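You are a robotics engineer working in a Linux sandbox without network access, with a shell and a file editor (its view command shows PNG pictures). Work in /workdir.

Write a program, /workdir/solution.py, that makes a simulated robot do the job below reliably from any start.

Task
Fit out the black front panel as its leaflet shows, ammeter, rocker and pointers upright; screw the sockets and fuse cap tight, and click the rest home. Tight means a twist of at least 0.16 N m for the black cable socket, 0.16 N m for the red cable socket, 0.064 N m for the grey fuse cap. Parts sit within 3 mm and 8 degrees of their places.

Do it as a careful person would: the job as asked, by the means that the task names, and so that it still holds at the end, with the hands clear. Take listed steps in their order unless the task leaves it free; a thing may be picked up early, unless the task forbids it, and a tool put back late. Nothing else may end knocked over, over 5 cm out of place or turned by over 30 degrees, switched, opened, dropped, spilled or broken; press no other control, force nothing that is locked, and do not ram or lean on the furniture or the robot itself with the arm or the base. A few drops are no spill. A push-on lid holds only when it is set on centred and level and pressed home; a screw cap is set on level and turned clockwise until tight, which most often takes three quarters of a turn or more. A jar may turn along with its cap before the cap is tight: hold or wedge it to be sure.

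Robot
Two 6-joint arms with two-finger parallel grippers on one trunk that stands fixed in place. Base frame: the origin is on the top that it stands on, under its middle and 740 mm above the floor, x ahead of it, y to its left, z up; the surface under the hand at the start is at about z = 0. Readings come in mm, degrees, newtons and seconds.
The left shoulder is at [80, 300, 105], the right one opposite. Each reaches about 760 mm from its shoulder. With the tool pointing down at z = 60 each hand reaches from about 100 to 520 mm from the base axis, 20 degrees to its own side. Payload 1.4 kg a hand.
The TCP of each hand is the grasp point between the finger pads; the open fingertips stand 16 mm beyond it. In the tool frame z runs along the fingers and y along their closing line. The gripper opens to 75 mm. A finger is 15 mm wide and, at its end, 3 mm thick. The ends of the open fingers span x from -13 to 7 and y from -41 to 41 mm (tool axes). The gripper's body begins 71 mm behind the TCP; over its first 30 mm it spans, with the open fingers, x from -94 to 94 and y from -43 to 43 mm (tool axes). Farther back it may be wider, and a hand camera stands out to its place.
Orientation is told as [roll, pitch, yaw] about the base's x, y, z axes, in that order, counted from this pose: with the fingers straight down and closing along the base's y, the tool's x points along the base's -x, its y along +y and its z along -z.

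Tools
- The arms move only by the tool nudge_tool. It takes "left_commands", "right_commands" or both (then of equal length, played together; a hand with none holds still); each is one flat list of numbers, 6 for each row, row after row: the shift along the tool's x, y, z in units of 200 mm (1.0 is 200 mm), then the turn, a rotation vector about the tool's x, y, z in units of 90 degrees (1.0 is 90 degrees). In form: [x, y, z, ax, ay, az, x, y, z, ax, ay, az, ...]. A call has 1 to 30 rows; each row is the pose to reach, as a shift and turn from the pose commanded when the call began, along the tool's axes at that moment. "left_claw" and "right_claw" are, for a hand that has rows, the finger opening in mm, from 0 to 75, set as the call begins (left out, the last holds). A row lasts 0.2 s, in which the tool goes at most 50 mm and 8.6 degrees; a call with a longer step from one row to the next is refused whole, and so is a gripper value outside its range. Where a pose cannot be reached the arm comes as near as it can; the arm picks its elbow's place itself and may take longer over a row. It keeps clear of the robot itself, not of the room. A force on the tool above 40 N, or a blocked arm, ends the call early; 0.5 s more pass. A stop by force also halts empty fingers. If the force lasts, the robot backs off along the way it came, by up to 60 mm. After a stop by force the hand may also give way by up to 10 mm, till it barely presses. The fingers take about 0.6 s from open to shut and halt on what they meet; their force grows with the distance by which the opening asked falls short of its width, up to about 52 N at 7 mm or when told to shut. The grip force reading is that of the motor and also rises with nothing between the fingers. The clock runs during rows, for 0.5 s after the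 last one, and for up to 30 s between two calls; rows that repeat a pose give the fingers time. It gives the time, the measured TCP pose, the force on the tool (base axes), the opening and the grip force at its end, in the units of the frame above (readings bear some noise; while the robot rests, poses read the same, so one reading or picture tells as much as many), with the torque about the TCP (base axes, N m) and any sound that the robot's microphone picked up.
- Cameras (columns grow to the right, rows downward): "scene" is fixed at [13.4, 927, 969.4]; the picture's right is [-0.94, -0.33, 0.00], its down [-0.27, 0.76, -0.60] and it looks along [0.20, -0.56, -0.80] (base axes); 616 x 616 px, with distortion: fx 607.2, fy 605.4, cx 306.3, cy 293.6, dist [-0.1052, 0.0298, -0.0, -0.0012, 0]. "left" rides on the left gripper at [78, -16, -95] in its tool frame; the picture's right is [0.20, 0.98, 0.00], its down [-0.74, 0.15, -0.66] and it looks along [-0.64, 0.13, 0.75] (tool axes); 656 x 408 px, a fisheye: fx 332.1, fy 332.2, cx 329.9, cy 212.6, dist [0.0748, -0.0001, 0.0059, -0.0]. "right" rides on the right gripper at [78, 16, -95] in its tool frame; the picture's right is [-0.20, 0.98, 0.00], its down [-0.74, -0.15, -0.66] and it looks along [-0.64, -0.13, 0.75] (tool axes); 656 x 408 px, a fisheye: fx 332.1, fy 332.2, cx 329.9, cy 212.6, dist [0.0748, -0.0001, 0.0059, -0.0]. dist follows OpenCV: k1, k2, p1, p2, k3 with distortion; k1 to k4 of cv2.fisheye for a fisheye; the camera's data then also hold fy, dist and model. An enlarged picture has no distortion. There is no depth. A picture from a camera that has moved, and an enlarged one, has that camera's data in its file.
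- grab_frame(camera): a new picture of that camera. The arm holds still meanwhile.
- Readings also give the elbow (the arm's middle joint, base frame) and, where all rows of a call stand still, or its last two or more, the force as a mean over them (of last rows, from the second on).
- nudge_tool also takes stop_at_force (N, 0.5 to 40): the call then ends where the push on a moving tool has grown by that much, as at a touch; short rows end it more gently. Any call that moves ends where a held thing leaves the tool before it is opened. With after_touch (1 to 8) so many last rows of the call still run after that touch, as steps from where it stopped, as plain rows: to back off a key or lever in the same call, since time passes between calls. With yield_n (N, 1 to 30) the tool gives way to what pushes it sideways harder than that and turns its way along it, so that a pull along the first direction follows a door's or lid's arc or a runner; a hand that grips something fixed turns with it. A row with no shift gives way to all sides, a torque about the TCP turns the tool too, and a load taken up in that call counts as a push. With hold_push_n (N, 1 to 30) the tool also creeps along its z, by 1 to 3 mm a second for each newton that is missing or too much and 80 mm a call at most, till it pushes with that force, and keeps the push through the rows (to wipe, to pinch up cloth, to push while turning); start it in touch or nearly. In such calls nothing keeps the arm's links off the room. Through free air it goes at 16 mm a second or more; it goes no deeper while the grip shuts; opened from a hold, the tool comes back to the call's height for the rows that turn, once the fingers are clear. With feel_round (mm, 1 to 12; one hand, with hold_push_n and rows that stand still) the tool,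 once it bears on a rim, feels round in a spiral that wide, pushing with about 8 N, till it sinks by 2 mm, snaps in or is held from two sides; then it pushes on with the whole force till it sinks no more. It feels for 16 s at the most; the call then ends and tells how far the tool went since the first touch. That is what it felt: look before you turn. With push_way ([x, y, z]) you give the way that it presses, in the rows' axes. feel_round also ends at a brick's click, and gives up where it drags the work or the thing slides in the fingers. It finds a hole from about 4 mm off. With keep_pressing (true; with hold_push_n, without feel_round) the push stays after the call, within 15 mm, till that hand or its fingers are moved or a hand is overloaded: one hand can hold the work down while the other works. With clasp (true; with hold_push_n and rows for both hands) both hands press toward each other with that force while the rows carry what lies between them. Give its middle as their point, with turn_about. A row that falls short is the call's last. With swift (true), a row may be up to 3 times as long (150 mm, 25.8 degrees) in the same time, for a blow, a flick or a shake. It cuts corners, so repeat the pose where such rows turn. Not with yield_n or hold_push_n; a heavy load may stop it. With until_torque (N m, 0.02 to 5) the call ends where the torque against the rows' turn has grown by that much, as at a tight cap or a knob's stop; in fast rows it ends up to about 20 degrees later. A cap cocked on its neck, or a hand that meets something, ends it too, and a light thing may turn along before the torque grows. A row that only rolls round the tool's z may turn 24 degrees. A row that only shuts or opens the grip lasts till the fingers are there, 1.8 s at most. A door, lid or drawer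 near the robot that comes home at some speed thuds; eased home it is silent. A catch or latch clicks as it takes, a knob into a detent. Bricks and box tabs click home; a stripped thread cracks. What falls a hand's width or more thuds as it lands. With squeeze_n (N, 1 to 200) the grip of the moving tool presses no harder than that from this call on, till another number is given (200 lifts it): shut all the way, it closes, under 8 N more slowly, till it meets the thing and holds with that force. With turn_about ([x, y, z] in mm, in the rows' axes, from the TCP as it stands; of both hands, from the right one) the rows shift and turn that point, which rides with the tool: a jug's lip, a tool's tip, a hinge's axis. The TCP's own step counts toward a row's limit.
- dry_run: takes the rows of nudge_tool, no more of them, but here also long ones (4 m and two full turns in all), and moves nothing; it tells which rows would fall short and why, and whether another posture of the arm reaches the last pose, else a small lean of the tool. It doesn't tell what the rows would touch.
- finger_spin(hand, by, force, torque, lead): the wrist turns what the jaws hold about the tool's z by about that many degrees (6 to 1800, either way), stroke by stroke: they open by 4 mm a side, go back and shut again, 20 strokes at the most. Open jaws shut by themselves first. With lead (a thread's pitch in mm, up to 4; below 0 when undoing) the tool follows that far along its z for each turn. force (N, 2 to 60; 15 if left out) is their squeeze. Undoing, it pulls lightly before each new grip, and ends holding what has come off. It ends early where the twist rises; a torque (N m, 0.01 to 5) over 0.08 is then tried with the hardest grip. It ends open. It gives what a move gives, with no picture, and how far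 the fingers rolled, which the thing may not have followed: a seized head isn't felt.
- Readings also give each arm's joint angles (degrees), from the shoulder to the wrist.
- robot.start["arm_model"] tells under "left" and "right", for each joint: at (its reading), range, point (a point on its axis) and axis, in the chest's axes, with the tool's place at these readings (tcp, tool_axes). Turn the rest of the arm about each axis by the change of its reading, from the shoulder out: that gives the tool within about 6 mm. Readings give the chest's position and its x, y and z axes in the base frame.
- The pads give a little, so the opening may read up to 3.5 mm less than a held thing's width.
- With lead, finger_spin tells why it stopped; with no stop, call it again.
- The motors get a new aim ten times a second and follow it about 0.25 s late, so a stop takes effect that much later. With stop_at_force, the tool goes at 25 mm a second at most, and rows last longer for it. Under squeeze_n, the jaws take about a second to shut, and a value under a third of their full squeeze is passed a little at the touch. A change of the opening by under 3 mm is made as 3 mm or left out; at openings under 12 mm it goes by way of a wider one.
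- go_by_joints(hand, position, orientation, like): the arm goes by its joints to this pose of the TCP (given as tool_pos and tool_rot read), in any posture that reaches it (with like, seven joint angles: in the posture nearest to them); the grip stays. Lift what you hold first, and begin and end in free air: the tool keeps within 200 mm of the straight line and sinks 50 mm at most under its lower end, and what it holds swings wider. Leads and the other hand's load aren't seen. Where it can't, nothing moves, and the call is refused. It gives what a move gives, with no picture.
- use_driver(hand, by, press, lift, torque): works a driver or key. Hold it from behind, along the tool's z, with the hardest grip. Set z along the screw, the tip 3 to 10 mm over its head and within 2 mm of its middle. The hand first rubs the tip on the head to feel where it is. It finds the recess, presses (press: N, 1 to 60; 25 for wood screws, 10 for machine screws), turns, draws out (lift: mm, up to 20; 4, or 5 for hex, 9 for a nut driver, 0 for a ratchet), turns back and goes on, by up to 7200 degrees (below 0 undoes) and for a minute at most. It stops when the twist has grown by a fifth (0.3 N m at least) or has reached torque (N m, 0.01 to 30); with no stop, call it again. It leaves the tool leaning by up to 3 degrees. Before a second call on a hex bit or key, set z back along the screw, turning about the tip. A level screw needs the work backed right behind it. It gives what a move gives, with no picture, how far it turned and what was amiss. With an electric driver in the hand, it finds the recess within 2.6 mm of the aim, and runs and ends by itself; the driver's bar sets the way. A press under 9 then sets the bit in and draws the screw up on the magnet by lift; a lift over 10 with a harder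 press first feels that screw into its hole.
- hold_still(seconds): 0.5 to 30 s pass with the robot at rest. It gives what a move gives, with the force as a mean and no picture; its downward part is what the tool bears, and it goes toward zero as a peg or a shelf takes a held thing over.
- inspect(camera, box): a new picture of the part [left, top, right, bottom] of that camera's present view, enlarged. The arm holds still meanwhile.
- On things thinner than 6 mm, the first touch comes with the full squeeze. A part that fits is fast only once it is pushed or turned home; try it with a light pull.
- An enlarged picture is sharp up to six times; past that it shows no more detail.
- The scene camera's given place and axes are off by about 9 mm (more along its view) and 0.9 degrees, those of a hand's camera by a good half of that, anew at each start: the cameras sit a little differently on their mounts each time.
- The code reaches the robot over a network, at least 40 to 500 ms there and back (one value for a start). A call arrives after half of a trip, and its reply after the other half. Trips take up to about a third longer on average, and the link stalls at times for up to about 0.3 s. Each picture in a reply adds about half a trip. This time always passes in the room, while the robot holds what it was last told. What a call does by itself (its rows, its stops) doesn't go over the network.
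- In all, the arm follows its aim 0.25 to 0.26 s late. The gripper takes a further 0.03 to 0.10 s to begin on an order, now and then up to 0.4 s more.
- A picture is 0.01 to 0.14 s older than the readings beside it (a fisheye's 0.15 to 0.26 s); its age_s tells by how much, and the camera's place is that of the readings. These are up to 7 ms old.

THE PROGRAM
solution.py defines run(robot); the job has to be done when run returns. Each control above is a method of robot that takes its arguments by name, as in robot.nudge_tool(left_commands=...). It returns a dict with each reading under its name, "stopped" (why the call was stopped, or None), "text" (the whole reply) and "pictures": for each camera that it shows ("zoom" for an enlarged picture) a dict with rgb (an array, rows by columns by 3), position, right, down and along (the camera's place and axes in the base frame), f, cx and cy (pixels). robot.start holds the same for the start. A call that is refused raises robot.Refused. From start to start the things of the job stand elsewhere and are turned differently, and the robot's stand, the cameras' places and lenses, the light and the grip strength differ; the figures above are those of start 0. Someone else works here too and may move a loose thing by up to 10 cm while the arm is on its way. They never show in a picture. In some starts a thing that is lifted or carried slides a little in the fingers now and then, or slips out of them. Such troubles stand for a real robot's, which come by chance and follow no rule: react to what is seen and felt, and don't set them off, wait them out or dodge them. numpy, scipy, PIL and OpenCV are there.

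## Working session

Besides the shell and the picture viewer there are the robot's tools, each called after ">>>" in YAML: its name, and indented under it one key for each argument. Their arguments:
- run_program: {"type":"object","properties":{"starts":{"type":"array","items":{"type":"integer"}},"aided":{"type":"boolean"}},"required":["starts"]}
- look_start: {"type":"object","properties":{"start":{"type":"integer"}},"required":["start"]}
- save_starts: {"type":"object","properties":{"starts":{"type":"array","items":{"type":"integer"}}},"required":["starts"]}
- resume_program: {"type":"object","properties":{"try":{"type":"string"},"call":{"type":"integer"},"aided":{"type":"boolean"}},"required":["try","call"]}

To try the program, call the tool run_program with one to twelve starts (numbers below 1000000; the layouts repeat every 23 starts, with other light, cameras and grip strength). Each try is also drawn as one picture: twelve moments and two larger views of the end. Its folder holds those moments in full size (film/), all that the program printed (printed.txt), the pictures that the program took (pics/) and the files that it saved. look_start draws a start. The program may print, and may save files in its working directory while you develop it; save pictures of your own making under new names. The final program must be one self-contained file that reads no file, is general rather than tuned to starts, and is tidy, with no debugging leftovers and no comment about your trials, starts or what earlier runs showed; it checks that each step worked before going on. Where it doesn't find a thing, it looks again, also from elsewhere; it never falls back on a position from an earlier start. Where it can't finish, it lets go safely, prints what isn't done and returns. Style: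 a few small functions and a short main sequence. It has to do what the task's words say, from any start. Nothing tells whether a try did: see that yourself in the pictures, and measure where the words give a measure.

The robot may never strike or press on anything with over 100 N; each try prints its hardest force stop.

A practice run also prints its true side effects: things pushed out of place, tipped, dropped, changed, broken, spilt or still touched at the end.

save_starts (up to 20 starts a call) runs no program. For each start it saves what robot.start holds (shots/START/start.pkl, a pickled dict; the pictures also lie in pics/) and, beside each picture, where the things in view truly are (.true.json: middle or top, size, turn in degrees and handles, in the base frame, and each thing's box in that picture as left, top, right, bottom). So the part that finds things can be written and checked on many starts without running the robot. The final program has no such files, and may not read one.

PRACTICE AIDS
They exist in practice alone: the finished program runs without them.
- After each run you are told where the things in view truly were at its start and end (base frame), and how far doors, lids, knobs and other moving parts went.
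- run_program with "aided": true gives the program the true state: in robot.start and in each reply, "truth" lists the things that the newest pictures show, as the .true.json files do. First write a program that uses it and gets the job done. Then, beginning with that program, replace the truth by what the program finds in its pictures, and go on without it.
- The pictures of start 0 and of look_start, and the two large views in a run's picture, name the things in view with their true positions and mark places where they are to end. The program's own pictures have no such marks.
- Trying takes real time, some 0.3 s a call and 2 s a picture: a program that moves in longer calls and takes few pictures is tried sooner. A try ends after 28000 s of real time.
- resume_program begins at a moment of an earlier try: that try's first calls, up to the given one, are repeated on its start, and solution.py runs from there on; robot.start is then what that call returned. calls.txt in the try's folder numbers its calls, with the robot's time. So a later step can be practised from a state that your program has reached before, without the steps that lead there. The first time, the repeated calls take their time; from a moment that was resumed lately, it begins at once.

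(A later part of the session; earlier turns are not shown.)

```bash
cd /workdir/dev; cat plan.py
```

```text
# ---------------------------------------------------------------- room for the hand

PAD = 12.0  # the point of the pads that takes a part lies this far beyond the TCP


def skin(*solids, step):
    """Points all over the faces of convex solids."""
    points = [weights @ solid[face] for solid in solids for face in ConvexHull(solid).simplices
              for n in [int(np.ptp(solid[face], axis=0).max() / step) + 1]
              for weights in [np.array([(i, j, n - i - j) for i in range(n + 1)
                                        for j in range(n + 1 - i)]) / n]]
    points = np.vstack(points)
    return points[np.unique((points / step * 1.5).round(), axis=0, return_index=True)[1]]


FINGER_SKIN = np.vstack([FINGERS[1].corners] + [
    skin(points, step=step) for (_, points), step in zip(FINGERS[1].solids, (3, 6, 9, 12))])
BODY_SKIN = skin(block(112, 92, -135, -68, -42), block(36, 40, -122, -84, 78, -17),
                 block(60, 30, -130, -95, 35, -17), step=14)
WRIST_SKIN = skin(block(150, 76, -40, 92, 40), step=25)


def hand_points(T, q, opening):
    """Points all over the hand; those away from the fingertips are lowered, for a margin."""
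    finger = FINGER_SKIN + (0, opening / 2, 0)
    hand = np.vstack([finger, finger * (1, -1, 1), BODY_SKIN])
    hand = apply(T, hand) - np.outer(ramp(hand[:, 2], 0, -50), (0, 0, 5))
    return np.vstack([hand, apply(links(q)[3], WRIST_SKIN)])


class Relief:
    """The heights of all that stands on the table, save one part, tightly and with room to spare."""

    CORNER = np.array([-200, -300])

    def __init__(self, bench, part):
        self.offsets = bench.arm.errors[:6]
        things = [(FIXTURE, bench.panel), (STAND, np.eye(4))]
        things += [(p.shape, bench.seat(p)) for p in PARTS if p not in bench.loose]
        things += [(p.shape, pose) for p, pose in bench.places.items() if p is not part]
        solids = [apply(pose, points) for shape, pose in things for _, points in shape.solids]
        cells = np.moveaxis(np.mgrid[:1100, :1300, :1], 0, -1)[:, :, 0] + (*self.CORNER, 0)
        heights = np.float32(leaflet_heights(cells, bench.panel, bench.leaflet))
        self.tight = cv2.dilate(self.add(heights, solids), np.ones((3, 3)))
        clutter = [lathe((40, 0), (40, 18)) + place for place in bench.things]
        self.roomy = cv2.dilate(self.add(heights, clutter), np.ones((13, 13)))

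    def add(self, heights, solids):
        drawn = np.zeros_like(heights)
        for points in sorted(solids, key=lambda points: points[:, 2].max()):
            outline = cv2.convexHull(np.int32(points[:, 1::-1] - self.CORNER[::-1] + 0.5))
            cv2.fillConvexPoly(drawn, outline, points[:, 2].max())
        return np.maximum(heights, drawn, out=heights)

    def cells(self, points):
        return tuple(np.clip(points[:, :2] - self.CORNER + 0.5, 0, 1099).astype(int).T)

    def cost(self, T, opening):
        """How awkward a tool pose is; infinite where the hand cannot be."""
        q = joints_for(T)
        slack = slack_of(q - self.offsets)
        if slack < 2.5:
            return np.inf
        points = hand_points(T, q, opening)
        cells = self.cells(points)
        if (points[:, 2] - self.tight[cells]).min() < 0.5:
            return np.inf
        crowded = np.mean(points[:, 2] < self.roomy[cells] + 3)
        foot = norm(points - FOOT * (1, 1, 0) - np.outer(np.minimum(points[:, 2], 100), (0, 0, 1)), axis=1).min()
        return 30 * crowded ** 0.5 + max(85 - foot, 0) ** 2 / 40 + 15 / slack + 25 / (q[2] - 14) if foot > 55 else np.inf

    def clear_spots(self, panel):
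        """The four roomiest places on the panel's part of the table, in easy reach."""
        spots = np.array([apply(panel, (x, y, -PANEL_TOP))
                          for x in range(-280, 111, 15) for y in range(-300, 201, 15)])
        out = norm(spots[:, :2] - FOOT[:2], axis=1)
        spots = spots[(spots[:, 0] > 100) & (out > 180) & (out < 400) & (norm(spots, axis=1) > 190)]
        room = cv2.distanceTransform(np.uint8(self.roomy == 0), cv2.DIST_L2, 3)[self.cells(spots)]
        for _ in range(4):
            spot, most = spots[room.argmax()], room.max()
            room[norm(spots - spot, axis=1) < 70] = 0
            if most > 24:
                yield spot


# ---------------------------------------------------------------- choosing the way of a part


@dataclass(eq=False)
class Grasp:
    tool: np.ndarray     # the tool's pose on the table
    held: np.ndarray     # the part's pose in the tool, once the fingers have squared it
    opening: float
    cost: float


def hover(T):
    return shift(z=20) @ T @ shift(z=-25)


def hold(height, spin=0, lean=0):
    """A part's pose in the tool, with the pads on its axis at a height."""
    return inv(downward((0, 0, height), spin, lean) @ shift(z=-PAD))


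def lean_of(held):
    """How far a held part's foot points toward the camera's side."""
    return heading(-held[[2, 0], 2])


def swung(held, angle):
    """A hold after the part has swung between the pads."""
    return shift(z=PAD) @ turn(y=angle) @ shift(z=-PAD) @ held


def tipped(angle, tilt):
    """A tilt that lifts the side that lies in the direction of an angle."""
    return turn(z=angle) @ turn(y=-tilt) @ turn(z=-angle)


def folding(part, wall, lean):
    """The tool's poses that put a slim part's foot under the panel's edge, rise and end on the panel's side."""
    tilt = max(lean - 88, 0)
    low = min(20 + part.grip * np.cos(np.radians(lean - tilt)), 45)
    high = max(part.grip + 14, 42)
    stages = ((part.grip + 10, low, tilt), (part.grip - 8, low, tilt), (0.7 * part.grip, high, 0),
              (7, high - 1, 3 * (part.widths[0] - 12)))
    return [wall @ downward((out, 0, up), 0, tilt) @ shift(z=-PAD) for out, up, tilt in stages]


class Plan:
    """The ways to take one part and bring it home, among all that stands on the table."""

    def __init__(self, bench, part):
        self.arm, self.part, self.panel, self.seat = bench.arm, part, bench.panel, bench.seat(part)
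        self.relief, self.known = Relief(bench, part), {}
        self.skin = skin(*(points for _, points in part.shape.solids), step=3)
        self.spots = list(self.relief.clear_spots(bench.panel))

    def once(self, work, T):
        """The result of some work for a pose, kept for poses that differ only by a symmetry."""
        key = work, (T[:3, 2 * (not self.part.mark):].round(2) + 0).tobytes()
            self.known[key] = work(T)

    def grasps(self, pose, leans, place, skew=0, up=0, roll=0.3):
        """The grasps of the part at a pose by a place on it, leaning from that place's z by given angles.

        With skew the fingers come turned and straighten the part; up takes it that much higher;
        roll limits the slope of their closing line."""
        part, pad = self.part, (pose @ place)[:3, 3]
        skewed = shift(*pad) @ turn(z=skew) @ shift(*-pad) @ pose
        for spin in range(0, 360, 90 if part.square or place[2, 2] < 0.5 else 15):
            for lean in leans if abs((pose @ place @ turn(z=spin))[2, 1]) < roll else ():
                tool = shift(z=up) @ skewed @ place @ inv(hold(0, spin, lean))
                if tool[2, 2] < -0.62:
                    cost, opening = self.room(tool, pose)
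                    if cost < np.inf:
                        cost += 0.3 * abs(skew) + 1.5 * up + 7 * np.arccos(min(-tool[2, 2], 1)) + 15 * abs(tool[2, 1])
                        yield Grasp(tool, inv(tool) @ skewed, opening, cost)

    def room(self, tool, pose):
        """The cost and the opening with which the fingers can get round the part at a pose."""
        x, y, z = apply(inv(tool) @ pose, self.skin).T
        between = (z < 17) & (x < 9) & (x > 0.88 * z - 21)
        width = 2 * abs(y[between]).max(initial=0)
        if width > 70 or z[between].min(initial=16) > 10:
            return np.inf, 0
        best = np.inf, 0
        for spare in (4, 8, 14):
            opening = min(width + spare, 75)
            cost = self.relief.cost(tool, opening) + 24 / spare
            if cost == np.inf:
                break
            best = min(best, (cost, opening))
        return best if best[0] < np.inf and self.relief.cost(hover(tool), best[1]) < np.inf else (np.inf, 0)

    def dock(self, held):
        """The cost of the best way to bring the part home in a hold, and its pose there."""
        part, ways = self.part, []
        for yaw in range(0, 1 if part.mark else 360, 15):
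            pose = self.seat @ turn(z=yaw)
            ways.append((max(self.relief.cost(shift(z=up) @ pose @ inv(held), max(part.widths) + 8)
                             for up in (3, part.travel + 10)), pose))
        return min(ways, key=lambda way: way[0])

    def wall(self, held):
        """The cost and the frame of the best place on the panel's sides for swinging the part down."""
        walls = [self.panel @ upright(x, 95 * side, 90 * side, -PANEL_TOP)
                 for side in (1, -1) for x in range(-60, 61, 30)]
        ways = [(max(self.relief.cost(T, 12) for T in folding(self.part, wall, lean_of(held))[:3]), wall)
                for wall in walls]
        return min(ways, key=lambda way: way[0])

    def askew(self, held):
        return abs(lean_of(held)) > self.part.lean + 8

    def onward(self, held):
        """The cost of going home from a hold without setting the part down."""
        part = self.part
        off = norm(apply(inv(held), (0, 0, PAD)) - (0, 0, part.grip))
        if off > (5.5 if part.slim else 7) or abs(held[1, 2]) > 0.2:
            return np.inf
        if not self.askew(held):
            return self.dock(held)[0]
        if part.slim and 0 < lean_of(held) < 103:
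            return self.wall(held)[0] + self.once(self.onward, hold(part.grip))
        return np.inf

    def direct(self, pose):
        """The cost and the grasp of each way to fit the part from a pose without setting it down."""
        part = self.part
        leans = range(-part.lean, 1 + (95 if part.slim else part.lean), 5)
        return [(grasp.cost + self.once(self.onward, grasp.held), grasp)
                for grasp in self.grasps(pose, leans, shift(z=part.grip))]

    def prospect(self, pose):
        """The cost still to come for the part lying at a pose."""
        costs = [cost for cost, _ in self.direct(pose)]
        if pose[2, 2] < 0.9 and not self.part.slim:
            grasps = self.grasps(pose, range(-55, 56, 5), shift(z=self.part.grip))
            costs += [20 + grasp.cost for grasp in grasps]
        return min([90, *costs])

    def stopover(self, held):
        """The cost of the best way to set the part down, the tool's pose there and the part's."""
        part, ways = self.part, [(np.inf, None, None)]
        side = max(max(tilt) for tilt in part.rests if max(tilt) < 180)

        def landed(spot, yaw, tilt):
            T = downward((0, 0, 0), heading(spot - FOOT) + yaw, tilt) @ held
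            return shift(*spot[:2] - part.middle(T)[:2], -apply(T, part.shape.corners)[:, 2].min()) @ T

        for rest in (0, side, -side):
            tilt = wrap(lean_of(held) - rest) if abs(held[1, 2]) < 0.7 else 0
            short = np.sign(tilt) * np.clip(abs(tilt) - 33, 0, 12)  # it tips the rest of the way
            for spot, yaw in product(self.spots, range(-120, 121, 30)) if abs(tilt) < 62 else ():
                tool = landed(spot, yaw, tilt - short) @ inv(held)
                cost = self.relief.cost(shift(z=5) @ tool, max(part.widths) + 14) + abs(tilt) / 12 + abs(short) / 3
                cost += 30 * (part.slim and not rest)
                if cost < min(way[0] for way in ways):
                    pose = landed(spot, yaw, tilt)
                    outlook = part.resting(*spot[:2], *plain_rest(part, pose, abs(rest)))
                    ways.append((cost + 5 + self.once(self.prospect, outlook), tool, pose))
        return min(ways, key=lambda way: way[0])

    def detours(self, pose, cramped=False):
        """The cost and the grasp of each way to take the part from a pose and set it down elsewhere."""
        part, lying = self.part, pose[2, 2] < 0.9
        middle = shift(z=part.height / 2)
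        places = [(0, shift(z=part.grip)), (6, middle)]
        if lying and part.slim:
            places += [(10, shift(z=4)), (8, middle @ turn(x=90))]
        skews = (0, -15, 15, -30, 30, -45, 45) if part.square or lying else (0,)
        ups = (0, 4, 8) if part.square or not lying else (0, 2, 4) if cramped else (0,)
        ways = [(extra + grasp.cost, grasp) for (extra, place), skew, up in product(places, skews, ups)
                for grasp in self.grasps(pose, range(-180, 180, 5 if skew == up == 0 else 10), place, skew, up,
                                         0.55 if cramped else 0.3)]
        return [(cost + self.once(self.stopover, grasp.held)[0], grasp)
                for cost, grasp in sorted(ways, key=lambda way: way[0])[:100]]

    def choose(self, pose, doubt):
        """The best grasp of the part at a pose; doubt stirs the ranking, for a new try."""
        stir, ways = np.random.default_rng(doubt), []
        for limit, more in ((22, self.direct), (55, self.detours), (np.inf, lambda T: self.detours(T, True))):
            ways = sorted(ways + more(pose), key=lambda way: way[0] + 2 * doubt * stir.random())
            for cost, grasp in ways:
                if cost < limit and self.arm.can_reach(hover(grasp.tool), grasp.tool):
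                    note("plan", cost, grasp.cost, "lean", lean_of(grasp.held), "tilt", np.degrees(np.arcsin(-grasp.tool[2, 0])), "pad", apply(inv(grasp.held), (0, 0, PAD)), "open", grasp.opening, "direct" if self.onward(grasp.held) < np.inf else "detour")
                    return grasp
        raise Mishap(f"there is no room to take the {self.part.name}")

    def dip(self, home, held, wish):
        """The direction near a wished one, in the part's frame, in which its foot is tipped up."""
        part, rim = self.part, shift(z=self.part.travel) @ home
        return min(range(45, 360, 90) if part.square else range(0, 360, 30),
                   key=lambda angle: abs(wrap(angle - wish)) / 30 + self.relief.cost(
                       rim @ tipped(angle, part.dip) @ inv(held), max(part.widths)))

    def press(self, doubt):
        """The pose of the shut fingers on top of the part in its seat; doubt passes over the best."""
        top = apply(self.seat, (0, 0, self.part.height))
        poses = [downward(top, heading(top - FOOT) + yaw, lean) @ shift(-1.2 - np.clip(lean / 2, -4, 4), 0, -16)
                 for lean in (0, 5, 10, 15, 20, 25, -10) for yaw in (0, 45, -45, 90, -90)]
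        poses.sort(key=lambda T: 8 * np.arccos(min(-T[2, 2], 1)) + self.relief.cost(shift(z=20) @ T, 0)
                   + 20 / max(slack_of(joints_for(pushing(T, top, (0, 0, -35)))), 0.1))
        return next((T for T in poses[doubt:] if self.arm.can_reach(T, pushing(T, top, (0, 0, -35)))), poses[0])

    def arc(self, opening):
        """The tool's poses, clockwise, through the widest turn that it can give the part in its seat."""
        pad = apply(self.seat, (0, 0, self.part.grip + 2))
        poses = [downward(pad, heading(pad - FOOT) - yaw) @ shift(z=-PAD) for yaw in range(-112, 113, 8)]
        arcs = groupby(poses, lambda T: self.relief.cost(T, opening) < np.inf and self.arm.can_reach(T))
        return max((list(arc) for free, arc in arcs if free), key=len, default=poses[-5:])


def plain_rest(part, pose, tilt):
    """The yaw, in steps of 15 degrees, and the tilt of a resting pose like the given one."""
    if tilt == 0:
        return 15 * round(heading(pose[:, 0]) / 15) % 90 * part.square, (0, 0)
    tilt = (tilt, 0) if part.square and abs(pose[2, 1]) > 0.7 else (0, tilt)
    return 15 * round((heading(pose[:, 2]) - heading(turn(*tilt)[:, 2])) / 15) % 360, tilt
```

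```bash
cd /workdir/dev; cat job.py main.py tail.py e12.py
```

```text
# ---------------------------------------------------------------- handling the parts

FIRM, LOOSE = 40, 13  # squeezes: one that holds a part fast, one that lets it swing


class Fitting:
    """The work on one part, from the table to its seat."""

    def __init__(self, bench, part):
        self.bench, self.arm, self.part = bench, bench.arm, part
        self.held, self.sure, self.seated, self.snaps = None, False, False, bench.arm.snaps
        self.misses = self.presses = self.steps = 0  # steps: those taken with the present hold
        self.home, self.fix = bench.seat(part), np.eye(4)  # fix: from the plan to what is seen at the seat

    @property
    def pose(self):
        return self.arm.pose @ self.held

    def take(self):
        arm, bench, part = self.arm, self.bench, self.part
        seen = bench.find(part)
        plan = Plan(bench, part)
        grasp = plan.choose(seen, self.misses)
        arm.travel(hover(grasp.tool), left_claw=grasp.opening)
        tool = bench.confirm(part) @ inv(seen) @ grasp.tool
        arm.move(tool @ shift(z=-22), 2.5)
        arm.move(tool, 1.5)
        off = inv(arm.pose) @ tool
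        note("grasp off", six(inv(off)))
        if part.slim and plan.askew(grasp.held) and plan.onward(grasp.held) < np.inf:
            self.pinch()
        else:
            arm.grip(0, squeeze_n=FIRM)
        self.held, self.steps = shift(off[0, 3], 0, off[2, 3]) @ grasp.held, 0
        arm.move(hover(tool))
        self.check()

    def pinch(self):
        """Shuts the fingers lightly; on a thin thing they often overshoot, and then try anew."""
        arm = self.arm
        for attempt in range(5):
            if attempt:
                arm.grip(arm.width + 8)
            arm.grip(0, squeeze_n=LOOSE)
            if arm.heed(arm.robot.hold_still(seconds=1))["left_grip_force"] < 1.5 * LOOSE:
                break

    def check(self, swings=(0, -14, 14)):
        """Measures how the part lies in the fingers, between which it may have slid or swung."""
        arm, part = self.arm, self.part
        if arm.width < 4:
            raise Mishap(f"the {part.name} is not in the hand")
        view, tool = arm.look(part.middle(self.pose), 60), arm.pose
        patch = Patch(view, part.middle(self.pose), part.shape.radius + 25)
        holds = [shift(z=out) @ turn(z=twist) @ swung(self.held, swing)
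                 for out, twist, swing in product((0, -4, 4), (0, -18, 18, -36, 36), swings)]
        seeds = sorted((patch.match(part.shape, tool @ held, tool[:3, :2].T, 7) for held in holds),
                       key=lambda pair: -pair[0])
        fits = [fit(view, part.shape, start, (2, 2, 2, 2, 4, 2), tool, (3, 2, 1.3, 0.8, 0.5, 0.4))
                for start in (tool @ holds[0], *(seed for _, seed in seeds[:6]))]
        pose, support = max(fits, key=lambda pair: pair[1] + 0.05 * (pair is fits[0]))
        pose = oriented(view, part, pose)
        note("in hand", six(inv(self.pose) @ pose), support, "lean", lean_of(inv(arm.pose) @ pose), "pad", apply(inv(pose) @ arm.pose, (0, 0, PAD)))
        show(view, part.shape, pose, part)
        self.sure = support > 0.3
        if self.sure:
            self.held = inv(tool) @ pose

    def let_go(self):
        """Eases any push, opens the fingers and draws them back."""
        arm = self.arm
        arm.slide(arm.pose)
        arm.grip(arm.width + 12)
        self.held = None
        arm.move(hover(arm.pose))

    def put_down(self):
        arm = self.arm
        _, tool, rest = Plan(self.bench, self.part).stopover(self.held)
        if tool is None:
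            raise Mishap(f"there is no room to set the {self.part.name} down")
        arm.travel(shift(z=20) @ tool)
        arm.move(shift(z=7) @ tool, 2)
        arm.slide(shift(z=-4) @ tool)
        note("down off", six(inv(tool) @ arm.pose), "at", self.part.middle(rest), rest[2, 2])
        self.bench.places[self.part] = rest
        self.let_go()

    def fold(self, wall):
        """Swings a slim part in line with the fingers, by the panel's lower edge as a lever."""
        arm, lean = self.arm, lean_of(self.held)
        outside, under, risen, beside = folding(self.part, wall, lean)
        arm.travel(shift(z=15) @ outside)
        arm.move(outside, 1.5)
        push = wall[:3, :3] * min(4 + 0.6 * arm.reply["left_grip_force"], 16)
        arm.slide(under, pushing(risen, risen[:3, 3], push @ (-0.15, 0, 0.35)))
        for _ in range(4):
            lag = (risen - arm.pose)[2, 3]
            if lag > 3:
                arm.slide(shift(z=min(lag, 10)) @ arm.aim)
        note("half", apply(inv(wall) @ arm.pose, (0, 0, PAD)), np.degrees(np.arcsin(-arm.pose[2, 0])), arm.reply["left_grip_force"])
        arm.slide(pushing(beside, beside[:3, 3], push @ (-1, 0, 0)))
        note("folded", apply(inv(wall) @ arm.pose, (0, 0, PAD)), np.degrees(np.arcsin(-arm.pose[2, 0])))
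        arm.slide(shift(*25 * wall[:3, 0]) @ beside, step=12)
        arm.grip(0, squeeze_n=FIRM)
        self.held = swung(self.held, -lean)
        self.check((0, *range(-28, 50, 8)))

    def bring(self, plan):
        """Holds the part over its seat, and measures both from there."""
        arm, bench, part = self.arm, self.bench, self.part
        _, home = plan.dock(self.held)
        arm.travel(shift(z=part.travel + 14) @ home @ inv(self.held))
        self.check()
        view = arm.look()
        view.screen(part.shape, self.pose)
        panel, support = fit(view, PANEL, bench.panel, (2, 2, 2, 0.5, 0.5, 0.5), reaches=(3, 2, 1.5, 1, 0.5, 0.5))
        note("local", apply(inv(bench.panel) @ panel, part.seat) - part.seat, six(inv(bench.panel) @ panel)[3:], support)
        self.fix = panel @ inv(bench.panel)
        self.home = self.fix @ home

    def enter(self, plan):
        """Dips one edge of the part in, draws it to the wall, rights it and lets it sink."""
        arm, part, rim = self.arm, self.part, shift(z=self.part.travel) @ self.home
        angle = plan.dip(self.home, self.held, 137 * self.misses)
        way = (rim @ turn(z=angle))[:3, 0] * (-1 if part.cup else 1)
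        aside, pull = (5.0, 4.0) if part.square else (1.0, 1.8) if part.cup else (2.0, 1.8)

        def at(out, up, tilt=0, twist=0, down=0, drag=0):
            pose = shift(*way * out) @ shift(z=up) @ rim @ turn(z=twist) @ tipped(angle, tilt)
            return pushing(pose @ inv(self.held), pose[:3, 3], (0, 0, -down) - drag * way)

        def height():
            return (self.pose - rim)[2, 3]

        arm.move(at(aside, 9, part.dip), 1.0)
        note("above", angle, six(inv(rim) @ self.pose))
        arm.slide(at(aside, -5, part.dip))
        note("dipped", angle, six(inv(rim) @ self.pose))
        up = height()
        arm.slide(at(aside, up, part.dip, down=2.5), at(0, up, part.dip, down=2.5, drag=pull),
                  at(0, up - 2, down=3, drag=pull),
                  *(at(0, up - 3, -1, twist, 3.5, 0.7 * pull) for twist in (2.5, -2.5, 0)))
        note("wiggled", angle, six(inv(rim) @ self.pose))
        for _ in range(4):
            up = height()
            arm.slide(*(at(0, up - 3, 0, twist, 4) for twist in (1.5, -1.5, 0)))
            note("sunk", angle, six(inv(rim) @ self.pose))
            if up - height() < 2 or height() < 4 - part.travel:
                break
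        arm.slide(at(0, height(), down=1))
        note("eased", angle, six(inv(rim) @ self.pose))
        if height() > -part.travel / 2 or norm((self.pose - rim)[:2, 3]) > 4:
            arm.slide(shift(z=12 - height()) @ arm.pose)
            raise Mishap(f"the {part.name} did not go in")
        self.seated = True
        self.bench.places.pop(part, None)
        self.let_go()

    def press(self):
        """Presses the part with the shut fingers, harder each time; tells whether it is home."""
        arm, tool = self.arm, self.fix @ Plan(self.bench, self.part).press(self.presses)
        top = apply(self.home, (0, 0, self.part.height))
        self.presses += 1
        arm.travel(shift(z=22) @ tool, left_claw=0)
        arm.move(shift(z=12) @ tool, 1.5)
        arm.slide(shift(z=-6) @ tool)
        note("touch", six(inv(tool) @ arm.pose))
        touch, forces = shift(z=(arm.pose - tool)[2, 3]) @ tool, [2]
        for force in (20, 27, 33, 38):
            forces = [*np.arange(forces[-1], force, 1.5), force, force]
            arm.follow([pushing(touch, top, (0, 0, -f)) for f in forces], True)
            note("pressed", force, six(inv(tool) @ arm.pose))
            if arm.snaps > self.snaps:
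                break
        arm.follow([pushing(touch, top, (0, 0, -f)) for f in np.arange(force, 0, -5)] + [shift(z=12) @ touch], True)
        arm.move(hover(tool))
        return arm.snaps > self.snaps or not self.part.catch and self.sits()

    def screw(self):
        """Turns the part clockwise, stroke by stroke; tells whether it got tight."""
        arm, part, opening = self.arm, self.part, self.part.widths[0] + 14
        arc = [self.fix @ T for T in Plan(self.bench, part).arc(opening)]
        note("arc", len(arc))
        arm.travel(hover(arc[0]), left_claw=opening)
        arm.move(arc[0] @ shift(z=-18), 2)
        for _ in range(160 // len(arc) + 2):
            arm.move(arc[0], 1.5)
            arm.grip(0, squeeze_n=FIRM)
            if abs(arm.width - part.widths[0]) > 4:
                break
            for k in range(3, len(arc), 3):
                arm.follow([pushing(T, T[:3, 3], (0, 0, -4)) for T in arc[k - 2:k + 1]], True)
                if self.twist > part.twist + 0.04:
                    break
            note("stroke", k, self.twist, six(inv(arc[k]) @ arm.pose))
            if self.twist > part.twist + 0.04 and self.snug(min(8 * (len(arc) - k - 1), 24)):
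                self.let_go()
                return True
            arm.slide(arm.pose)
            arm.grip(opening)
            arm.follow(arc[k::-1])
        self.let_go()
        return False

    @property
    def twist(self):
        return self.arm.reply["left_torque"][2]

    def snug(self, room):
        """Turns on in small steps with the hardest grip, till the twist is clear of the asked one and of friction."""
        arm, start, enough = self.arm, self.arm.aim, 1.6 * self.part.twist + 0.16
        for angle in np.arange(0, room, 1.5):
            if self.twist < enough:
                arm.follow([start @ turn(z=angle)] * 3, True, left_claw=0, squeeze_n=200)
                note("snug", angle, self.twist)
        return self.twist >= enough

    def sits(self):
        """Looks whether the part is in its seat."""
        arm, part = self.arm, self.part
        arm.travel(gaze(part.middle(self.home), 190), left_claw=75)
        view = arm.look(part.middle(self.home), 50)
        view.screens.append((PANEL, self.fix @ self.bench.panel))
        pose, support = fit(view, part.shape, self.home, (1, 1, 3, 2, 2, 3), reaches=(3, 2, 1, 0.5, 0.4))
        note("seen", six(inv(self.home) @ pose), support)
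        show(view, part.shape, pose, part)
        return support > 0.3

    def advance(self):
        """Takes the next step; tells whether the part is home and fast."""
        part = self.part
        if self.seated:
            if self.screw() if part.twist else self.press():
                return True
            self.seated = self.sits()
            raise Mishap(f"the {part.name} is not fast")
        if self.held is None:
            self.take()
        plan = Plan(self.bench, part)
        self.steps += 1
        if self.steps > 4 or not self.sure or plan.onward(self.held) >= plan.stopover(self.held)[0]:
            self.put_down()
        elif plan.askew(self.held):
            self.fold(plan.wall(self.held)[1])
        else:
            self.bring(plan)
            if not plan.askew(self.held):
                self.enter(plan)
        return False

    def recover(self):
        """Gets the hand clear after a mishap, and notes whether it still holds the part."""
        arm = self.arm
        self.misses += 1
        if self.seated:
            self.held = None
            arm.grip(arm.width + 12)
        arm.follow([shift(z=up) @ arm.pose for up in (10, 25, 25, 25)])
        if self.held is not None and arm.width < 4:
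            self.bench.places[self.part] = self.part.resting(*self.part.middle(self.pose)[:2], 0, (0, 0))
            self.held = None

    def complete(self):
        """Works the part home, trying again after each mishap; tells whether it got there."""
        for _ in range(40):
            try:
                if self.advance():
                    self.bench.loose.remove(self.part)
                    return True
            except Mishap as mishap:
                note("MISHAP", mishap)
                print(f"{self.part.name}: {mishap}")
                with suppress(Mishap):
                    self.recover()
                if self.misses > 9 or isinstance(mishap, Lost):
                    break
        if self.held is not None:
            with suppress(Mishap):
                self.put_down()
        return False
def run(robot):
    arm, left = Arm(robot), PARTS
    try:
        bench = Bench(arm, find_panel(arm))
        bench.survey()
        left = bench.loose
        while left and Fitting(bench, left[0]).complete():
            pass
        arm.travel(downward(FOOT + (240, 0, 70), 0), left_claw=75)
    except Mishap as mishap:
        print(f"Stopped: {mishap}")
    print("Not fitted: " + ", ".join(part.name for part in left) if left else "The panel is fitted out.")
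import pickle, time
np.set_printoptions(precision=2, suppress=True, linewidth=200)
LOG = open('log.txt', 'w'); RECS = []; CALLS = []; T0 = time.time()
def note(*a):
    print(f'[{time.time()-T0:5.0f}]', *[round(float(x), 2) if isinstance(x, (float, np.floating)) else x for x in a], file=LOG, flush=True)
def extra(r): return ' / '.join(l for l in r['text'].split('\n') if l and not l.startswith(('left_', 'right_', 'chest', 'clock', 'left joints allow', 'right joints allow')))
class Spy:
    def __init__(s, robot): s.robot = robot; s.start = robot.start; s.Refused = robot.Refused; s.n = 0
    def __getattr__(s, name):
        def f(**k):
            r = getattr(s.robot, name)(**k); s.n += 1
            CALLS.append((s.n, name, k, {a: b for a, b in r.items() if a != 'pictures'})); pickle.dump(CALLS, open('calls.pkl', 'wb'))
            o = {a: b for a, b in k.items() if a not in ('left_commands', 'camera', 'hand')}
            if name in ('inspect', 'grab_frame'): note(f'#{s.n}', name)
            elif name == 'dry_run': note(f'#{s.n}', name, r['text'][:150])
            else: note(f'#{s.n}', name[:6], len(k.get('left_commands', [])) // 6, o or '', 't', r['clock'], r['left_tool_pos'], 'F', r['left_ft_force'], 'Tz', r['left_torque'][2], 'w', r['left_width'], r['left_grip_force'], extra(r))
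            return r
        return f
_look = Arm.look
def look(self, *a, **k):
    v = _look(self, *a, **k)
    RECS.append(dict(n=self.robot.n, lens={k: x for k, x in v.lens.items() if k != 'rgb'}, camera=v.camera, pose=self.pose, read=self.read, width=self.width, errors=self.errors, tag=getattr(self, 'tag', '')))
    pickle.dump(RECS, open('recs.pkl', 'wb'))
    return v
Arm.look = look
def truths(robot):
    t = robot.start['truth']
    if isinstance(t, dict): t = [x for v in t.values() for x in (v['things'] if isinstance(v, dict) else v)]
    return {x['name']: x for x in t}
SHOWN = [0]
def show(view, shape, pose, part, more=()):
    im = view.lens['rgb']; u = view.pixels(apply(pose, shape.corners)); c = (u.min(0) + u.max(0)) / 2
    h = max(np.ptp(u, axis=0).max() * 0.85, 30); s = 150 / h
    M = np.array([[s, 0, 150 - s * c[0]], [0, s, 150 - s * c[1]]])
    im = cv2.warpAffine(im, M, (300, 300), flags=cv2.INTER_CUBIC)
    for sh, T in [(shape, pose), *more]:
        for p in view.edges(sh, T)[1]: cv2.circle(im, tuple(np.round((M[:, :2] @ p + M[:, 2]) * 16).astype(int)), 10, (255, 0, 255), -1, cv2.LINE_AA, 4)
    SHOWN[0] += 1
    cv2.imwrite(f"s{RECS[-1]['n']:03d}_{part.name.replace(' ', '')}.png", np.ascontiguousarray(im[..., ::-1]))
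_check = Fitting.check
def check(self, *a):
    prior = self.held; _check(self, *a); RECS[-1].update(prior=prior, held=self.held, part=self.part.name); pickle.dump(RECS, open('recs.pkl', 'wb'))
Fitting.check = check
def keep(bench, **more):
    ix = PARTS.index
    pickle.dump(dict(panel=bench.panel, errors=bench.arm.errors, sightings=bench.arm.sightings, loose=[ix(p) for p in bench.loose],
                     places={ix(p): T for p, T in bench.places.items()}, clutter=bench.things, leaflet=bench.leaflet, guesses=[(a, ix(p), T) for a, p, T in bench.guesses], **more), open(f'state{bench.arm.robot.n:03d}.pkl', 'wb'))
def restore(robot, blob):
    import base64
    d = pickle.loads(base64.b64decode(blob)); arm = Arm.__new__(Arm)
    arm.snaps = 0; arm.robot, arm.errors, arm.sightings = robot, d['errors'], d['sightings']; arm.heed(robot.start)
    arm.lens = robot.grab_frame(camera='left')['pictures']['left']; arm.mount = inv(arm.read) @ read_camera(arm.lens)
    bench = Bench(arm, d['panel']); bench.loose = [PARTS[i] for i in d['loose']]
    bench.places = {PARTS[i]: T for i, T in d['places'].items()}; bench.things = d['clutter']; bench.more = d; bench.leaflet = d['leaflet']; arm.snaps = 0
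    bench.guesses = [(a, PARTS[i], T) for a, i, T in d.get('guesses', [])]
    return bench
import traceback
def job(bench, parts):
    for part in parts:
        note('=====', part.name); keep(bench); w = Fitting(bench, part)
        try:
            ok = w.complete()
            note('DONE' if ok else 'FAILED', part.name, w.misses)
            if ok and part.mark: w.sits()
        except Exception: note('CRASH', traceback.format_exc()[-700:].replace('\n', ' ')); ok = False; bench.arm.grip(60)
        if not ok: bench.loose.remove(part)
def run(robot):
    robot = Spy(robot); arm = Arm(robot)
    panel = find_panel(arm); note('PANEL', six(panel), arm.errors)
    bench = Bench(arm, panel); bench.survey(); keep(bench)
    job(bench, list(PARTS))
    arm.travel(downward(FOOT + (240, 0, 70), 0), left_claw=75)
```

```bash
cd /workdir; ls runs | tail -5; ls runs/*027* | head -30; cat dev/lg.sh dev/ls.sh; cat tmp/pic.py tmp/p1.py tmp/ed.py
```

```text
027_start3
027_start5
027_start6
027_start7
027_start9
runs/027_start0:
calls.pkl
calls.txt
film
film.png
log.txt
pics
printed.txt
recs.pkl
s036_ammeter.png
s038_ammeter.png
s045_ammeter.png
s047_ammeter.png
s066_ammeter.png
s068_rocker.png
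s071_rocker.png
s076_rocker.png
s078_rocker.png
s100_rocker.png
s1011_blueknob.png
s105_greenlens.png
s145_greenlens.png
s187_greenlens.png
s226_greenlens.png
s269_greenlens.png
s308_greenlens.png
s351_greenlens.png
s390_greenlens.png
s431_greenlens.png
s470_greenlens.png
#!/bin/bash
# lg.sh run from-pattern [to-pattern]
sed -n "/$2/,${3:-\$}p" /workdir/runs/$1/log.txt | grep -v "grab_frame\|inspect" | sed -E "s/np.float64//g; s/(\.[0-9])[0-9]{5,}/\1/g; s/nudge_ //; s/'//g; s/left_//g; s/stops so far: [0-9]+, the hardest at [0-9]+ N//; s/, push_way: \[[^]]*\]//; s/ +/ /g; s/, / /g; s/^\[ *[0-9]+\] //" | cut -c1-${W:-250}
#!/bin/bash
# condensed log: run from [to]
W=600 /workdir/dev/lg.sh "$@" | python3 -c "
import sys,re
n='';out=[]
for l in sys.stdin:
    l=l.strip()
    if l.startswith('#'):
        n=l.split()[0];m=re.search(r' w [\d.]+ [\d.]+ (.+)',l)
        if m: out.append(n+'!'+re.sub(r'; the commanded pose is now the measured one|\(left hand\)|stopped in ','',m.group(1))[:${X:-110}])
        elif 'dry_run' in l and 'every row' not in l: out.append('dry!')
        continue
    if l.startswith(('guess','plan direct','local','above','dipped','dragged','righted','grasp off')) and not ${A:-0}: continue
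    l=re.sub(r'(\d\.\d)\d(?=[ \]])',r'\1',l) if '[' in l and not l.startswith(('measure','in hand','seen','at')) else l
    if l.startswith('measure'): l=re.sub(r'[()\[\]]','',l.split('[',1)[1])[:${M:-32}]
    if l.startswith('at '): l=re.sub(r'(\d+)\.\d+(?=[ \]].*low)',r'\1',l).replace('tilt','t').replace('yaw','y')
    if l.startswith('====='): out.append('\n'+n+' '+l)
    else: out.append(l.replace('[ ','[').replace(' ]',']'))
print(' | '.join(out))"
import pickle,glob,sys
def pic(run,n):
    recs=pickle.load(open(f'/workdir/runs/{run}/recs.pkl','rb'))
    files=sorted([f for f in glob.glob(f'/workdir/runs/{run}/pics/*.png') if not f.split('/')[-1].startswith('000')],key=lambda f:int(f.split('/')[-1].split('_')[0]))
    if len(files)!=len(recs): print('mismatch',len(files),len(recs),file=sys.stderr)
    return files[[r['n'] for r in recs].index(n)]
if __name__=='__main__':
    print(*[pic(sys.argv[1],int(n)) for n in sys.argv[2:]])
exec(open('/workdir/dev/u2.py').read())
note=lambda *a:None
class FA:
    errors=USUAL_ERRORS
    def can_reach(s,T,*a):
        return True
        d=T[:3,3]-FOOT;rel=abs(wrap(heading(-T[:,0])-heading(d)));tilt=np.degrees(np.arcsin(-T[2,0]));r=norm(d[:2])
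        tab={0:[180,180,150,110,100,110,110,120],-10:[150,150,130,100,100,100,110,120],-20:[130,130,120,100,90,100,110,120],-30:[110,110,110,110,90,90,100,110],-40:[90,90,100,100,100,90,90,110]}
        if -80<wrap(heading(-T[:,0])-heading(d))<-25: r+=20
        return r>=tab[int(np.clip(round(tilt/10),-4,0)*10)][min(int(round(rel/15)),7)]-5
PAN=pickle.load(open('/workdir/tmp/pan.pkl','rb'))
def setup(k):
    b=Bench(FA(),upright(*PAN[k],0,50));t=LAY[k].get('panel leaflet');b.leaflet=upright(*t['centre'][:2],t['yaw']+90)@shift(-92) if t else b.panel@shift(154,52,-50)
    for p in [p for p in PARTS if NAMES[p.name] in LAY[k]]:
        t=LAY[k][NAMES[p.name]];tilt=(0,0) if t['tilt']<20 else ((0,95) if 'lens' in p.name else (82,0))
        b.places[p]=p.resting(*t['centre'][:2],t['yaw']+(0 if 'lens' in p.name else 90),tilt)
    return b
def way(b,p):
    steps=''
    for i in range(5):
        pl=Plan(b,p)
        try: g=pl.choose(b.places[p],0)
        except Mishap: return steps+'X'
        steps+=f'{np.degrees(np.arcsin(-g.tool[2,0])):.0f}({g.cost:.0f})'
        steps+='e'*int(abs(g.held[1,2])>.7);on=pl.onward(g.held); st=pl.stopover(g.held) if on>15 else (np.inf,)
        if on<st[0]: return steps+('F' if pl.askew(g.held) else '')+(f'[{on:.0f}]' if on>10 else '')
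        b.places[p]=st[2];steps+=f'>{np.degrees(np.arcsin(-st[1][2,0])):.0f}>'
    return steps+'?'
if __name__=='__main__':
  for k in map(int,sys.argv[1:]):
    b=setup(k);t0=time.time();out=[]
    for p in [p for p in PARTS if NAMES[p.name] in LAY[k]]:
        out.append(p.name[:3]+':'+way(b,p));b.loose.remove(p);del b.places[p]
    print(k,round(time.time()-t0),' '.join(out),flush=True)
def sub(f,a,b,n=1):
    s=open(f).read(); assert a in s,(f,a[:50]); open(f,'w').write(s.replace(a,b,n))
def between(f,a,b,new):
    s=open(f).read(); i=s.index(a); j=s.index(b,i) if b else len(s); open(f,'w').write(s[:i]+new+s[j:])
A,B,P,J,V='dev/arm.py dev/bench.py dev/plan.py dev/job.py dev/vis.py'.split()
```

```bash
cd /workdir; W=260 dev/lg.sh 027_start0 "===== green" | head -60; echo; W=260 dev/lg.sh 027_start1 "===== green" | head -50
```

```text
===== green lens
#101 dry_run left hand would fall short: row 2 (row 2: the arm would meet the robots body; short by 6.0 mm and 0.0 degrees; no clear posture reaches the last pose
#102 dry_run left hand would fall short: row 2 (row 2: the arm would meet the robots body; short by 6.0 mm and 0.0 degrees; no clear posture reaches the last pose
#103 dry_run every row is in reach
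#104 10 {claw: 75} t 223.0 [152.9 344.5 101.6] F [1.1 1.1 1.4] Tz 0.04 w 74.8 0.1 
measure green lens [(green lens 0.3) (fuse 0.18) (fuse cap 0.16)]
at [-194.16 -110.97 -43. ] low -0.85 tilt -0.09 yaw -126.7 0.55
#106 dry_run left hand would fall short: row 2 3 (row 2: the arm would meet the robots body; short by 9.0 mm and 0.0 degrees; no clear posture reaches the last p
#107 dry_run left hand would fall short: row 2 3 (row 2: the arm would meet the robots body; short by 9.0 mm and 0.0 degrees; no clear posture reaches the last p
#108 dry_run left hand would fall short: row 2 3 (row 2: the arm would meet the robots body; short by 9.0 mm and 0.0 degrees; no clear posture reaches the last p
#109 dry_run left hand would fall short: row 2 3 (row 2: the arm would meet the robots body; short by 7.0 mm and 0.0 degrees; no clear posture reaches the last p
#110 dry_run left hand would fall short: row 2 3 (row 2: the arm would meet the robots body; short by 6.0 mm and 0.0 degrees; no clear posture reaches the last p
#111 dry_run left hand would fall short: row 2 3 (row 2: the arm would meet the robots body; short by 4.0 mm and 0.0 degrees; no clear posture reaches the last p
#112 dry_run left hand would fall short: row 2 3 (row 2: the arm would meet the robots body; short by 6.0 mm and 0.0 degrees; no clear posture reaches the last p
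#113 dry_run left hand would fall short: row 2 3 (row 2: the arm would meet the robots body; short by 14.0 mm and 1.0 degrees; no clear posture reaches the last 
#114 dry_run left hand would fall short: row 2 3 (row 2: the arm would meet the robots body; short by 14.0 mm and 1.0 degrees; no clear posture reaches the last 
#115 dry_run left hand would fall short: row 2 3 (row 2: the arm would meet the robots body; short by 18.0 mm and 0.0 degrees; no clear posture reaches the last 
#116 dry_run left hand would fall short: row 2 3 (row 2: the arm would meet the robots body; short by 18.0 mm and 0.0 degrees; no clear posture reaches the last 
#117 dry_run left hand would fall short: row 2 3 (row 2: the arm would meet the robots body; short by 4.0 mm and 0.0 degrees; no clear posture reaches the last p
#118 dry_run left hand would fall short: row 2 3 (row 2: the arm would meet the robots body; short by 5.0 mm and 0.0 degrees; no clear posture reaches the last p
#119 dry_run left hand would fall short: row 2 3 (row 2: the arm would meet the robots body; short by 18.0 mm and 0.0 degrees; no clear posture reaches the last 
#120 dry_run left hand would fall short: row 2 3 (row 2: the arm would meet the robots body; short by 14.0 mm and 1.0 degrees; no clear posture reaches the last 
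#121 dry_run left hand would fall short: row 2 3 (row 2: the arm would meet the robots body; short by 5.0 mm and 1.0 degrees; no clear posture reaches the last p
#122 dry_run left hand would fall short: row 2 3 (row 2: the arm would meet the robots body; short by 14.0 mm and 1.0 degrees; no clear posture reaches the last 
#123 dry_run left hand would fall short: row 2 3 (row 2: the arm would meet the robots body; short by 18.0 mm and 0.0 degrees; no clear posture reaches the last 
#124 dry_run left hand would fall short: row 2 3 (row 2: the arm would meet the robots body; short by 11.0 mm and 1.0 degrees; no clear posture reaches the last 
#125 dry_run left hand would fall short: row 2 3 (row 2: the arm would meet the robots body; short by 19.0 mm and 0.0 degrees; no clear posture reaches the last 
#126 dry_run left hand would fall short: row 2 3 (row 2: the arm would meet the robots body; short by 19.0 mm and 0.0 degrees; no clear posture reaches the last 
#127 dry_run left hand would fall short: row 3 (row 3: the arm would meet the robots body; short by 42.0 mm and 0.0 degrees; no clear posture reaches the last pos
#128 dry_run left hand would fall short: row 2 3 (row 2: the arm would meet the robots body; short by 15.0 mm and 1.0 degrees; no clear posture reaches the last 
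#129 dry_run left hand would fall short: row 2 3 (row 2: the arm would meet the robots body; short by 22.0 mm and 2.0 degrees; no clear posture reaches the last 
#130 dry_run left hand would fall short: row 2 3 (row 2: the arm would meet the robots body; short by 15.0 mm and 1.0 degrees; no clear posture reaches the last 
#131 dry_run left hand would fall short: row 2 3 (row 2: the arm would meet the robots body; short by 18.0 mm and 0.0 degrees; no clear posture reaches the last 
#132 dry_run left hand would fall short: row 2 3 (row 2: the arm would meet the robots body; short by 4.0 mm and 0.0 degrees; no clear posture reaches the last p
#133 dry_run left hand would fall short: row 2 3 (row 2: the arm would meet the robots body; short by 21.0 mm and 2.0 degrees; no clear posture reaches the last 
#134 dry_run left hand would fall short: row 2 3 (row 2: the arm would meet the robots body; short by 28.0 mm and 2.0 degrees; no clear posture reaches the last 
#135 dry_run left hand would fall short: row 2 3 (row 2: the arm would meet the robots body; short by 18.0 mm and 0.0 degrees; no clear posture reaches the last 
#136 dry_run left hand would fall short: row 2 3 (row 2: the arm would meet the robots body; short by 19.0 mm and 1.0 degrees; no clear posture reaches the last 
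#137 dry_run left hand would fall short: row 2 3 (row 2: the arm would meet the robots body; short by 32.0 mm and 2.0 degrees; no clear posture reaches the last 
#138 dry_run left hand would fall short: row 2 3 (row 2: the arm would meet the robots body; short by 19.0 mm and 1.0 degrees; no clear posture reaches the last 
#139 dry_run left hand would fall short: row 2 3 (row 2: the arm would meet the robots body; short by 18.0 mm and 1.0 degrees; no clear posture reaches the last 
#140 dry_run left hand would fall short: row 2 3 (row 2: the arm would meet the robots body; short by 21.0 mm and 1.0 degrees; no clear posture reaches the last 
#141 dry_run left hand would fall short: row 2 3 (row 2: the arm would meet the robots body; short by 13.0 mm and 1.0 degrees; no clear posture reaches the last 
MISHAP there is no room to take the green lens
#142 4 t 241.0 [155.7 344.3 121.7] F [-0.9 0.1 0.1] Tz -0.05 w 74.8 0.0 
#143 dry_run every row is in reach
#144 21 {claw: 75} t 246.3 [162.0 345.5 100.9] F [2.2 0.0 1.5] Tz 0.08 w 74.8 0.0 
measure green lens [(green lens 0.31) (green lens 0.19) (fuse cap 0.13)]
at [-194.66 -110.8 -42.75] low -0.59 tilt -0.09 yaw -128.42 0.53
#146 dry_run left hand would fall short: row 2 3 (row 2: the arm would meet the robots body; short by 6.0 mm and 0.0 degrees; no clear posture reaches the last p
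#147 dry_run left hand would fall short: row 2 3 (row 2: the arm would meet the robots body; short by 6.0 mm and 0.0 degrees; no clear posture reaches the last p
#148 dry_run left hand would fall short: row 2 3 (row 2: the arm would meet the robots body; short by 6.0 mm and 0.0 degrees; no clear posture reaches the last p
#149 dry_run left hand would fall short: row 2 3 (row 2: the arm would meet the robots body; short by 6.0 mm and 0.0 degrees; no clear posture reaches the last p
#150 dry_run left hand would fall short: row 2 3 (row 2: the arm would meet the robots body; short by 5.0 mm and 0.0 degrees; no clear posture reaches the last p
#151 dry_run left hand would fall short: row 3 (row 3: the arm would meet the robots body; short by 45.0 mm and 0.0 degrees; no clear posture reaches the last pos
#152 dry_run left hand would fall short: row 3 (row 3: the arm would meet the robots body; short by 40.0 mm and 0.0 degrees; no clear posture reaches the last pos
#153 dry_run left hand would fall short: row 2 3 (row 2: the arm would meet the robots body; short by 14.0 mm and 0.0 degrees; no clear posture reaches the last 
#154 dry_run left hand would fall short: row 2 3 (row 2: the arm would meet the robots body; short by 14.0 mm and 0.0 degrees; no clear posture reaches the last 
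#155 dry_run left hand would fall short: row 2 3 (row 2: the arm would meet the robots body; short by 13.0 mm and 0.0 degrees; no clear posture reaches the last 
#156 dry_run left hand would fall short: row 2 3 (row 2: the arm would meet the robots body; short by 13.0 mm and 0.0 degrees; no clear posture reaches the last 

===== green lens
#176 dry_run every row is in reach
#177 29 {claw: 75} t 358.7 [145.7 403.9 93.3] F [0.8 0.4 1.1] Tz -0.02 w 74.8 0.2 
measure green lens [(green lens 0.22) (green lens 0.15) (fuse cap 0.14)]
at [-147.73 -29.14 -42.83] low -0.68 tilt -0.09 yaw -55.96 0.6
#179 dry_run left hand would fall short: row 3 (row 3: the arm would meet the robots body; short by 46.0 mm and 0.0 degrees; no clear posture reaches the last pos
MISHAP there is no room to take the green lens
#180 4 t 365.6 [146.9 403.5 115.8] F [-0.8 0.3 -1.2] Tz -0.01 w 74.8 0.1 
#181 dry_run every row is in reach
#182 17 {claw: 75} t 369.9 [155.7 356.3 97.7] F [1.6 1.0 0.7] Tz -0.02 w 74.8 0.0 
measure green lens [(green lens 0.32) (fuse cap 0.18) (fuse 0.17)]
at [-147.28 -29.61 -42.78] low -0.69 tilt -0.1 yaw -56.49 0.62
#184 dry_run left hand would fall short: row 2 3 (row 2: the arm would meet the robots body; short by 6.0 mm and 0.0 degrees; no clear posture reaches the last p
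MISHAP there is no room to take the green lens
#185 4 t 376.5 [155.4 356.4 118.8] F [-0.1 -0.5 -0.6] Tz 0.02 w 74.8 0.0 
#186 dry_run every row is in reach
#187 11 {claw: 75} t 379.6 [156.1 354.6 98.7] F [1.5 0.8 0.4] Tz 0.01 w 74.8 0.0 
measure green lens [(green lens 0.31) (fuse 0.18) (fuse cap 0.18)]
at [-147.38 -29.76 -42.77] low -0.69 tilt -0.1 yaw -56.59 0.63
#189 dry_run left hand would fall short: row 2 3 (row 2: the arm would meet the robots body; short by 9.0 mm and 1.0 degrees; no clear posture reaches the last p
MISHAP there is no room to take the green lens
#190 4 t 386.4 [156.9 353.7 121.1] F [0.4 0.6 -0.9] Tz -0.04 w 74.8 0.1 
#191 dry_run every row is in reach
#192 11 {claw: 75} t 389.5 [156.0 355.9 95.0] F [0.6 1.3 0.7] Tz -0.03 w 74.8 0.0 
measure green lens [(green lens 0.33) (fuse cap 0.19) (fuse 0.18)]
at [-147.18 -29.79 -42.86] low -0.78 tilt -0.1 yaw -56.45 0.62
#194 dry_run left hand would fall short: row 2 3 (row 2: the arm would meet the robots body; short by 6.0 mm and 0.0 degrees; no clear posture reaches the last p
MISHAP there is no room to take the green lens
#195 4 t 396.1 [155.6 355.3 117.3] F [-0.3 0.4 -1.0] Tz -0.03 w 74.8 0.1 
#196 dry_run every row is in reach
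#197 11 {claw: 75} t 399.2 [155.1 356.0 93.2] F [0.0 0.8 0.2] Tz -0.02 w 74.8 0.0 
measure green lens [(green lens 0.34) (fuse 0.18) (fuse cap 0.18)]
at [-147.38 -29.63 -42.75] low -0.66 tilt -0.1 yaw -56.59 0.63
#199 dry_run left hand would fall short: row 2 3 (row 2: the arm would meet the robots body; short by 8.0 mm and 1.0 degrees; no clear posture reaches the last p
MISHAP there is no room to take the green lens
#200 4 t 406.3 [155.9 355.6 115.8] F [0.0 0.4 -0.3] Tz 0.01 w 74.8 0.1 
#201 dry_run every row is in reach
#202 11 {claw: 75} t 409.3 [158.2 355.5 97.7] F [-0.2 1.1 1.6] Tz -0.03 w 74.8 0.0 
measure green lens [(green lens 0.32) (fuse 0.19) (fuse cap 0.18)]
at [-147.28 -29.57 -42.78] low -0.7 tilt -0.1 yaw -56.42 0.63
#204 dry_run left hand would fall short: row 2 3 (row 2: the arm would meet the robots body; short by 6.0 mm and 0.0 degrees; no clear posture reaches the last p
MISHAP there is no room to take the green lens
#205 4 t 416.0 [158.3 354.2 120.0] F [-1.2 0.6 -0.5] Tz -0.03 w 74.8 0.1 
#206 dry_run every row is in reach
#207 11 {claw: 75} t 419.1 [156.9 358.6 94.3] F [1.6 0.3 1.8] Tz -0.03 w 74.8 0.0 
measure green lens [(green lens 0.34) (fuse 0.18) (fuse cap 0.18)]
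at [-147.76 -29.81 -42.9 ] low -0.82 tilt -0.1 yaw -56.13 0.61
#209 dry_run left hand would fall short: row 2 3 (row 2: the arm would meet the robots body; short by 9.0 mm and 1.0 degrees; no clear posture reaches the last p
MISHAP there is no room to take the green lens
#210 4 t 425.8 [156.2 357.0 117.1] F [-0.8 -0.1 -0.7] Tz 0.03 w 74.8 0.0 
```

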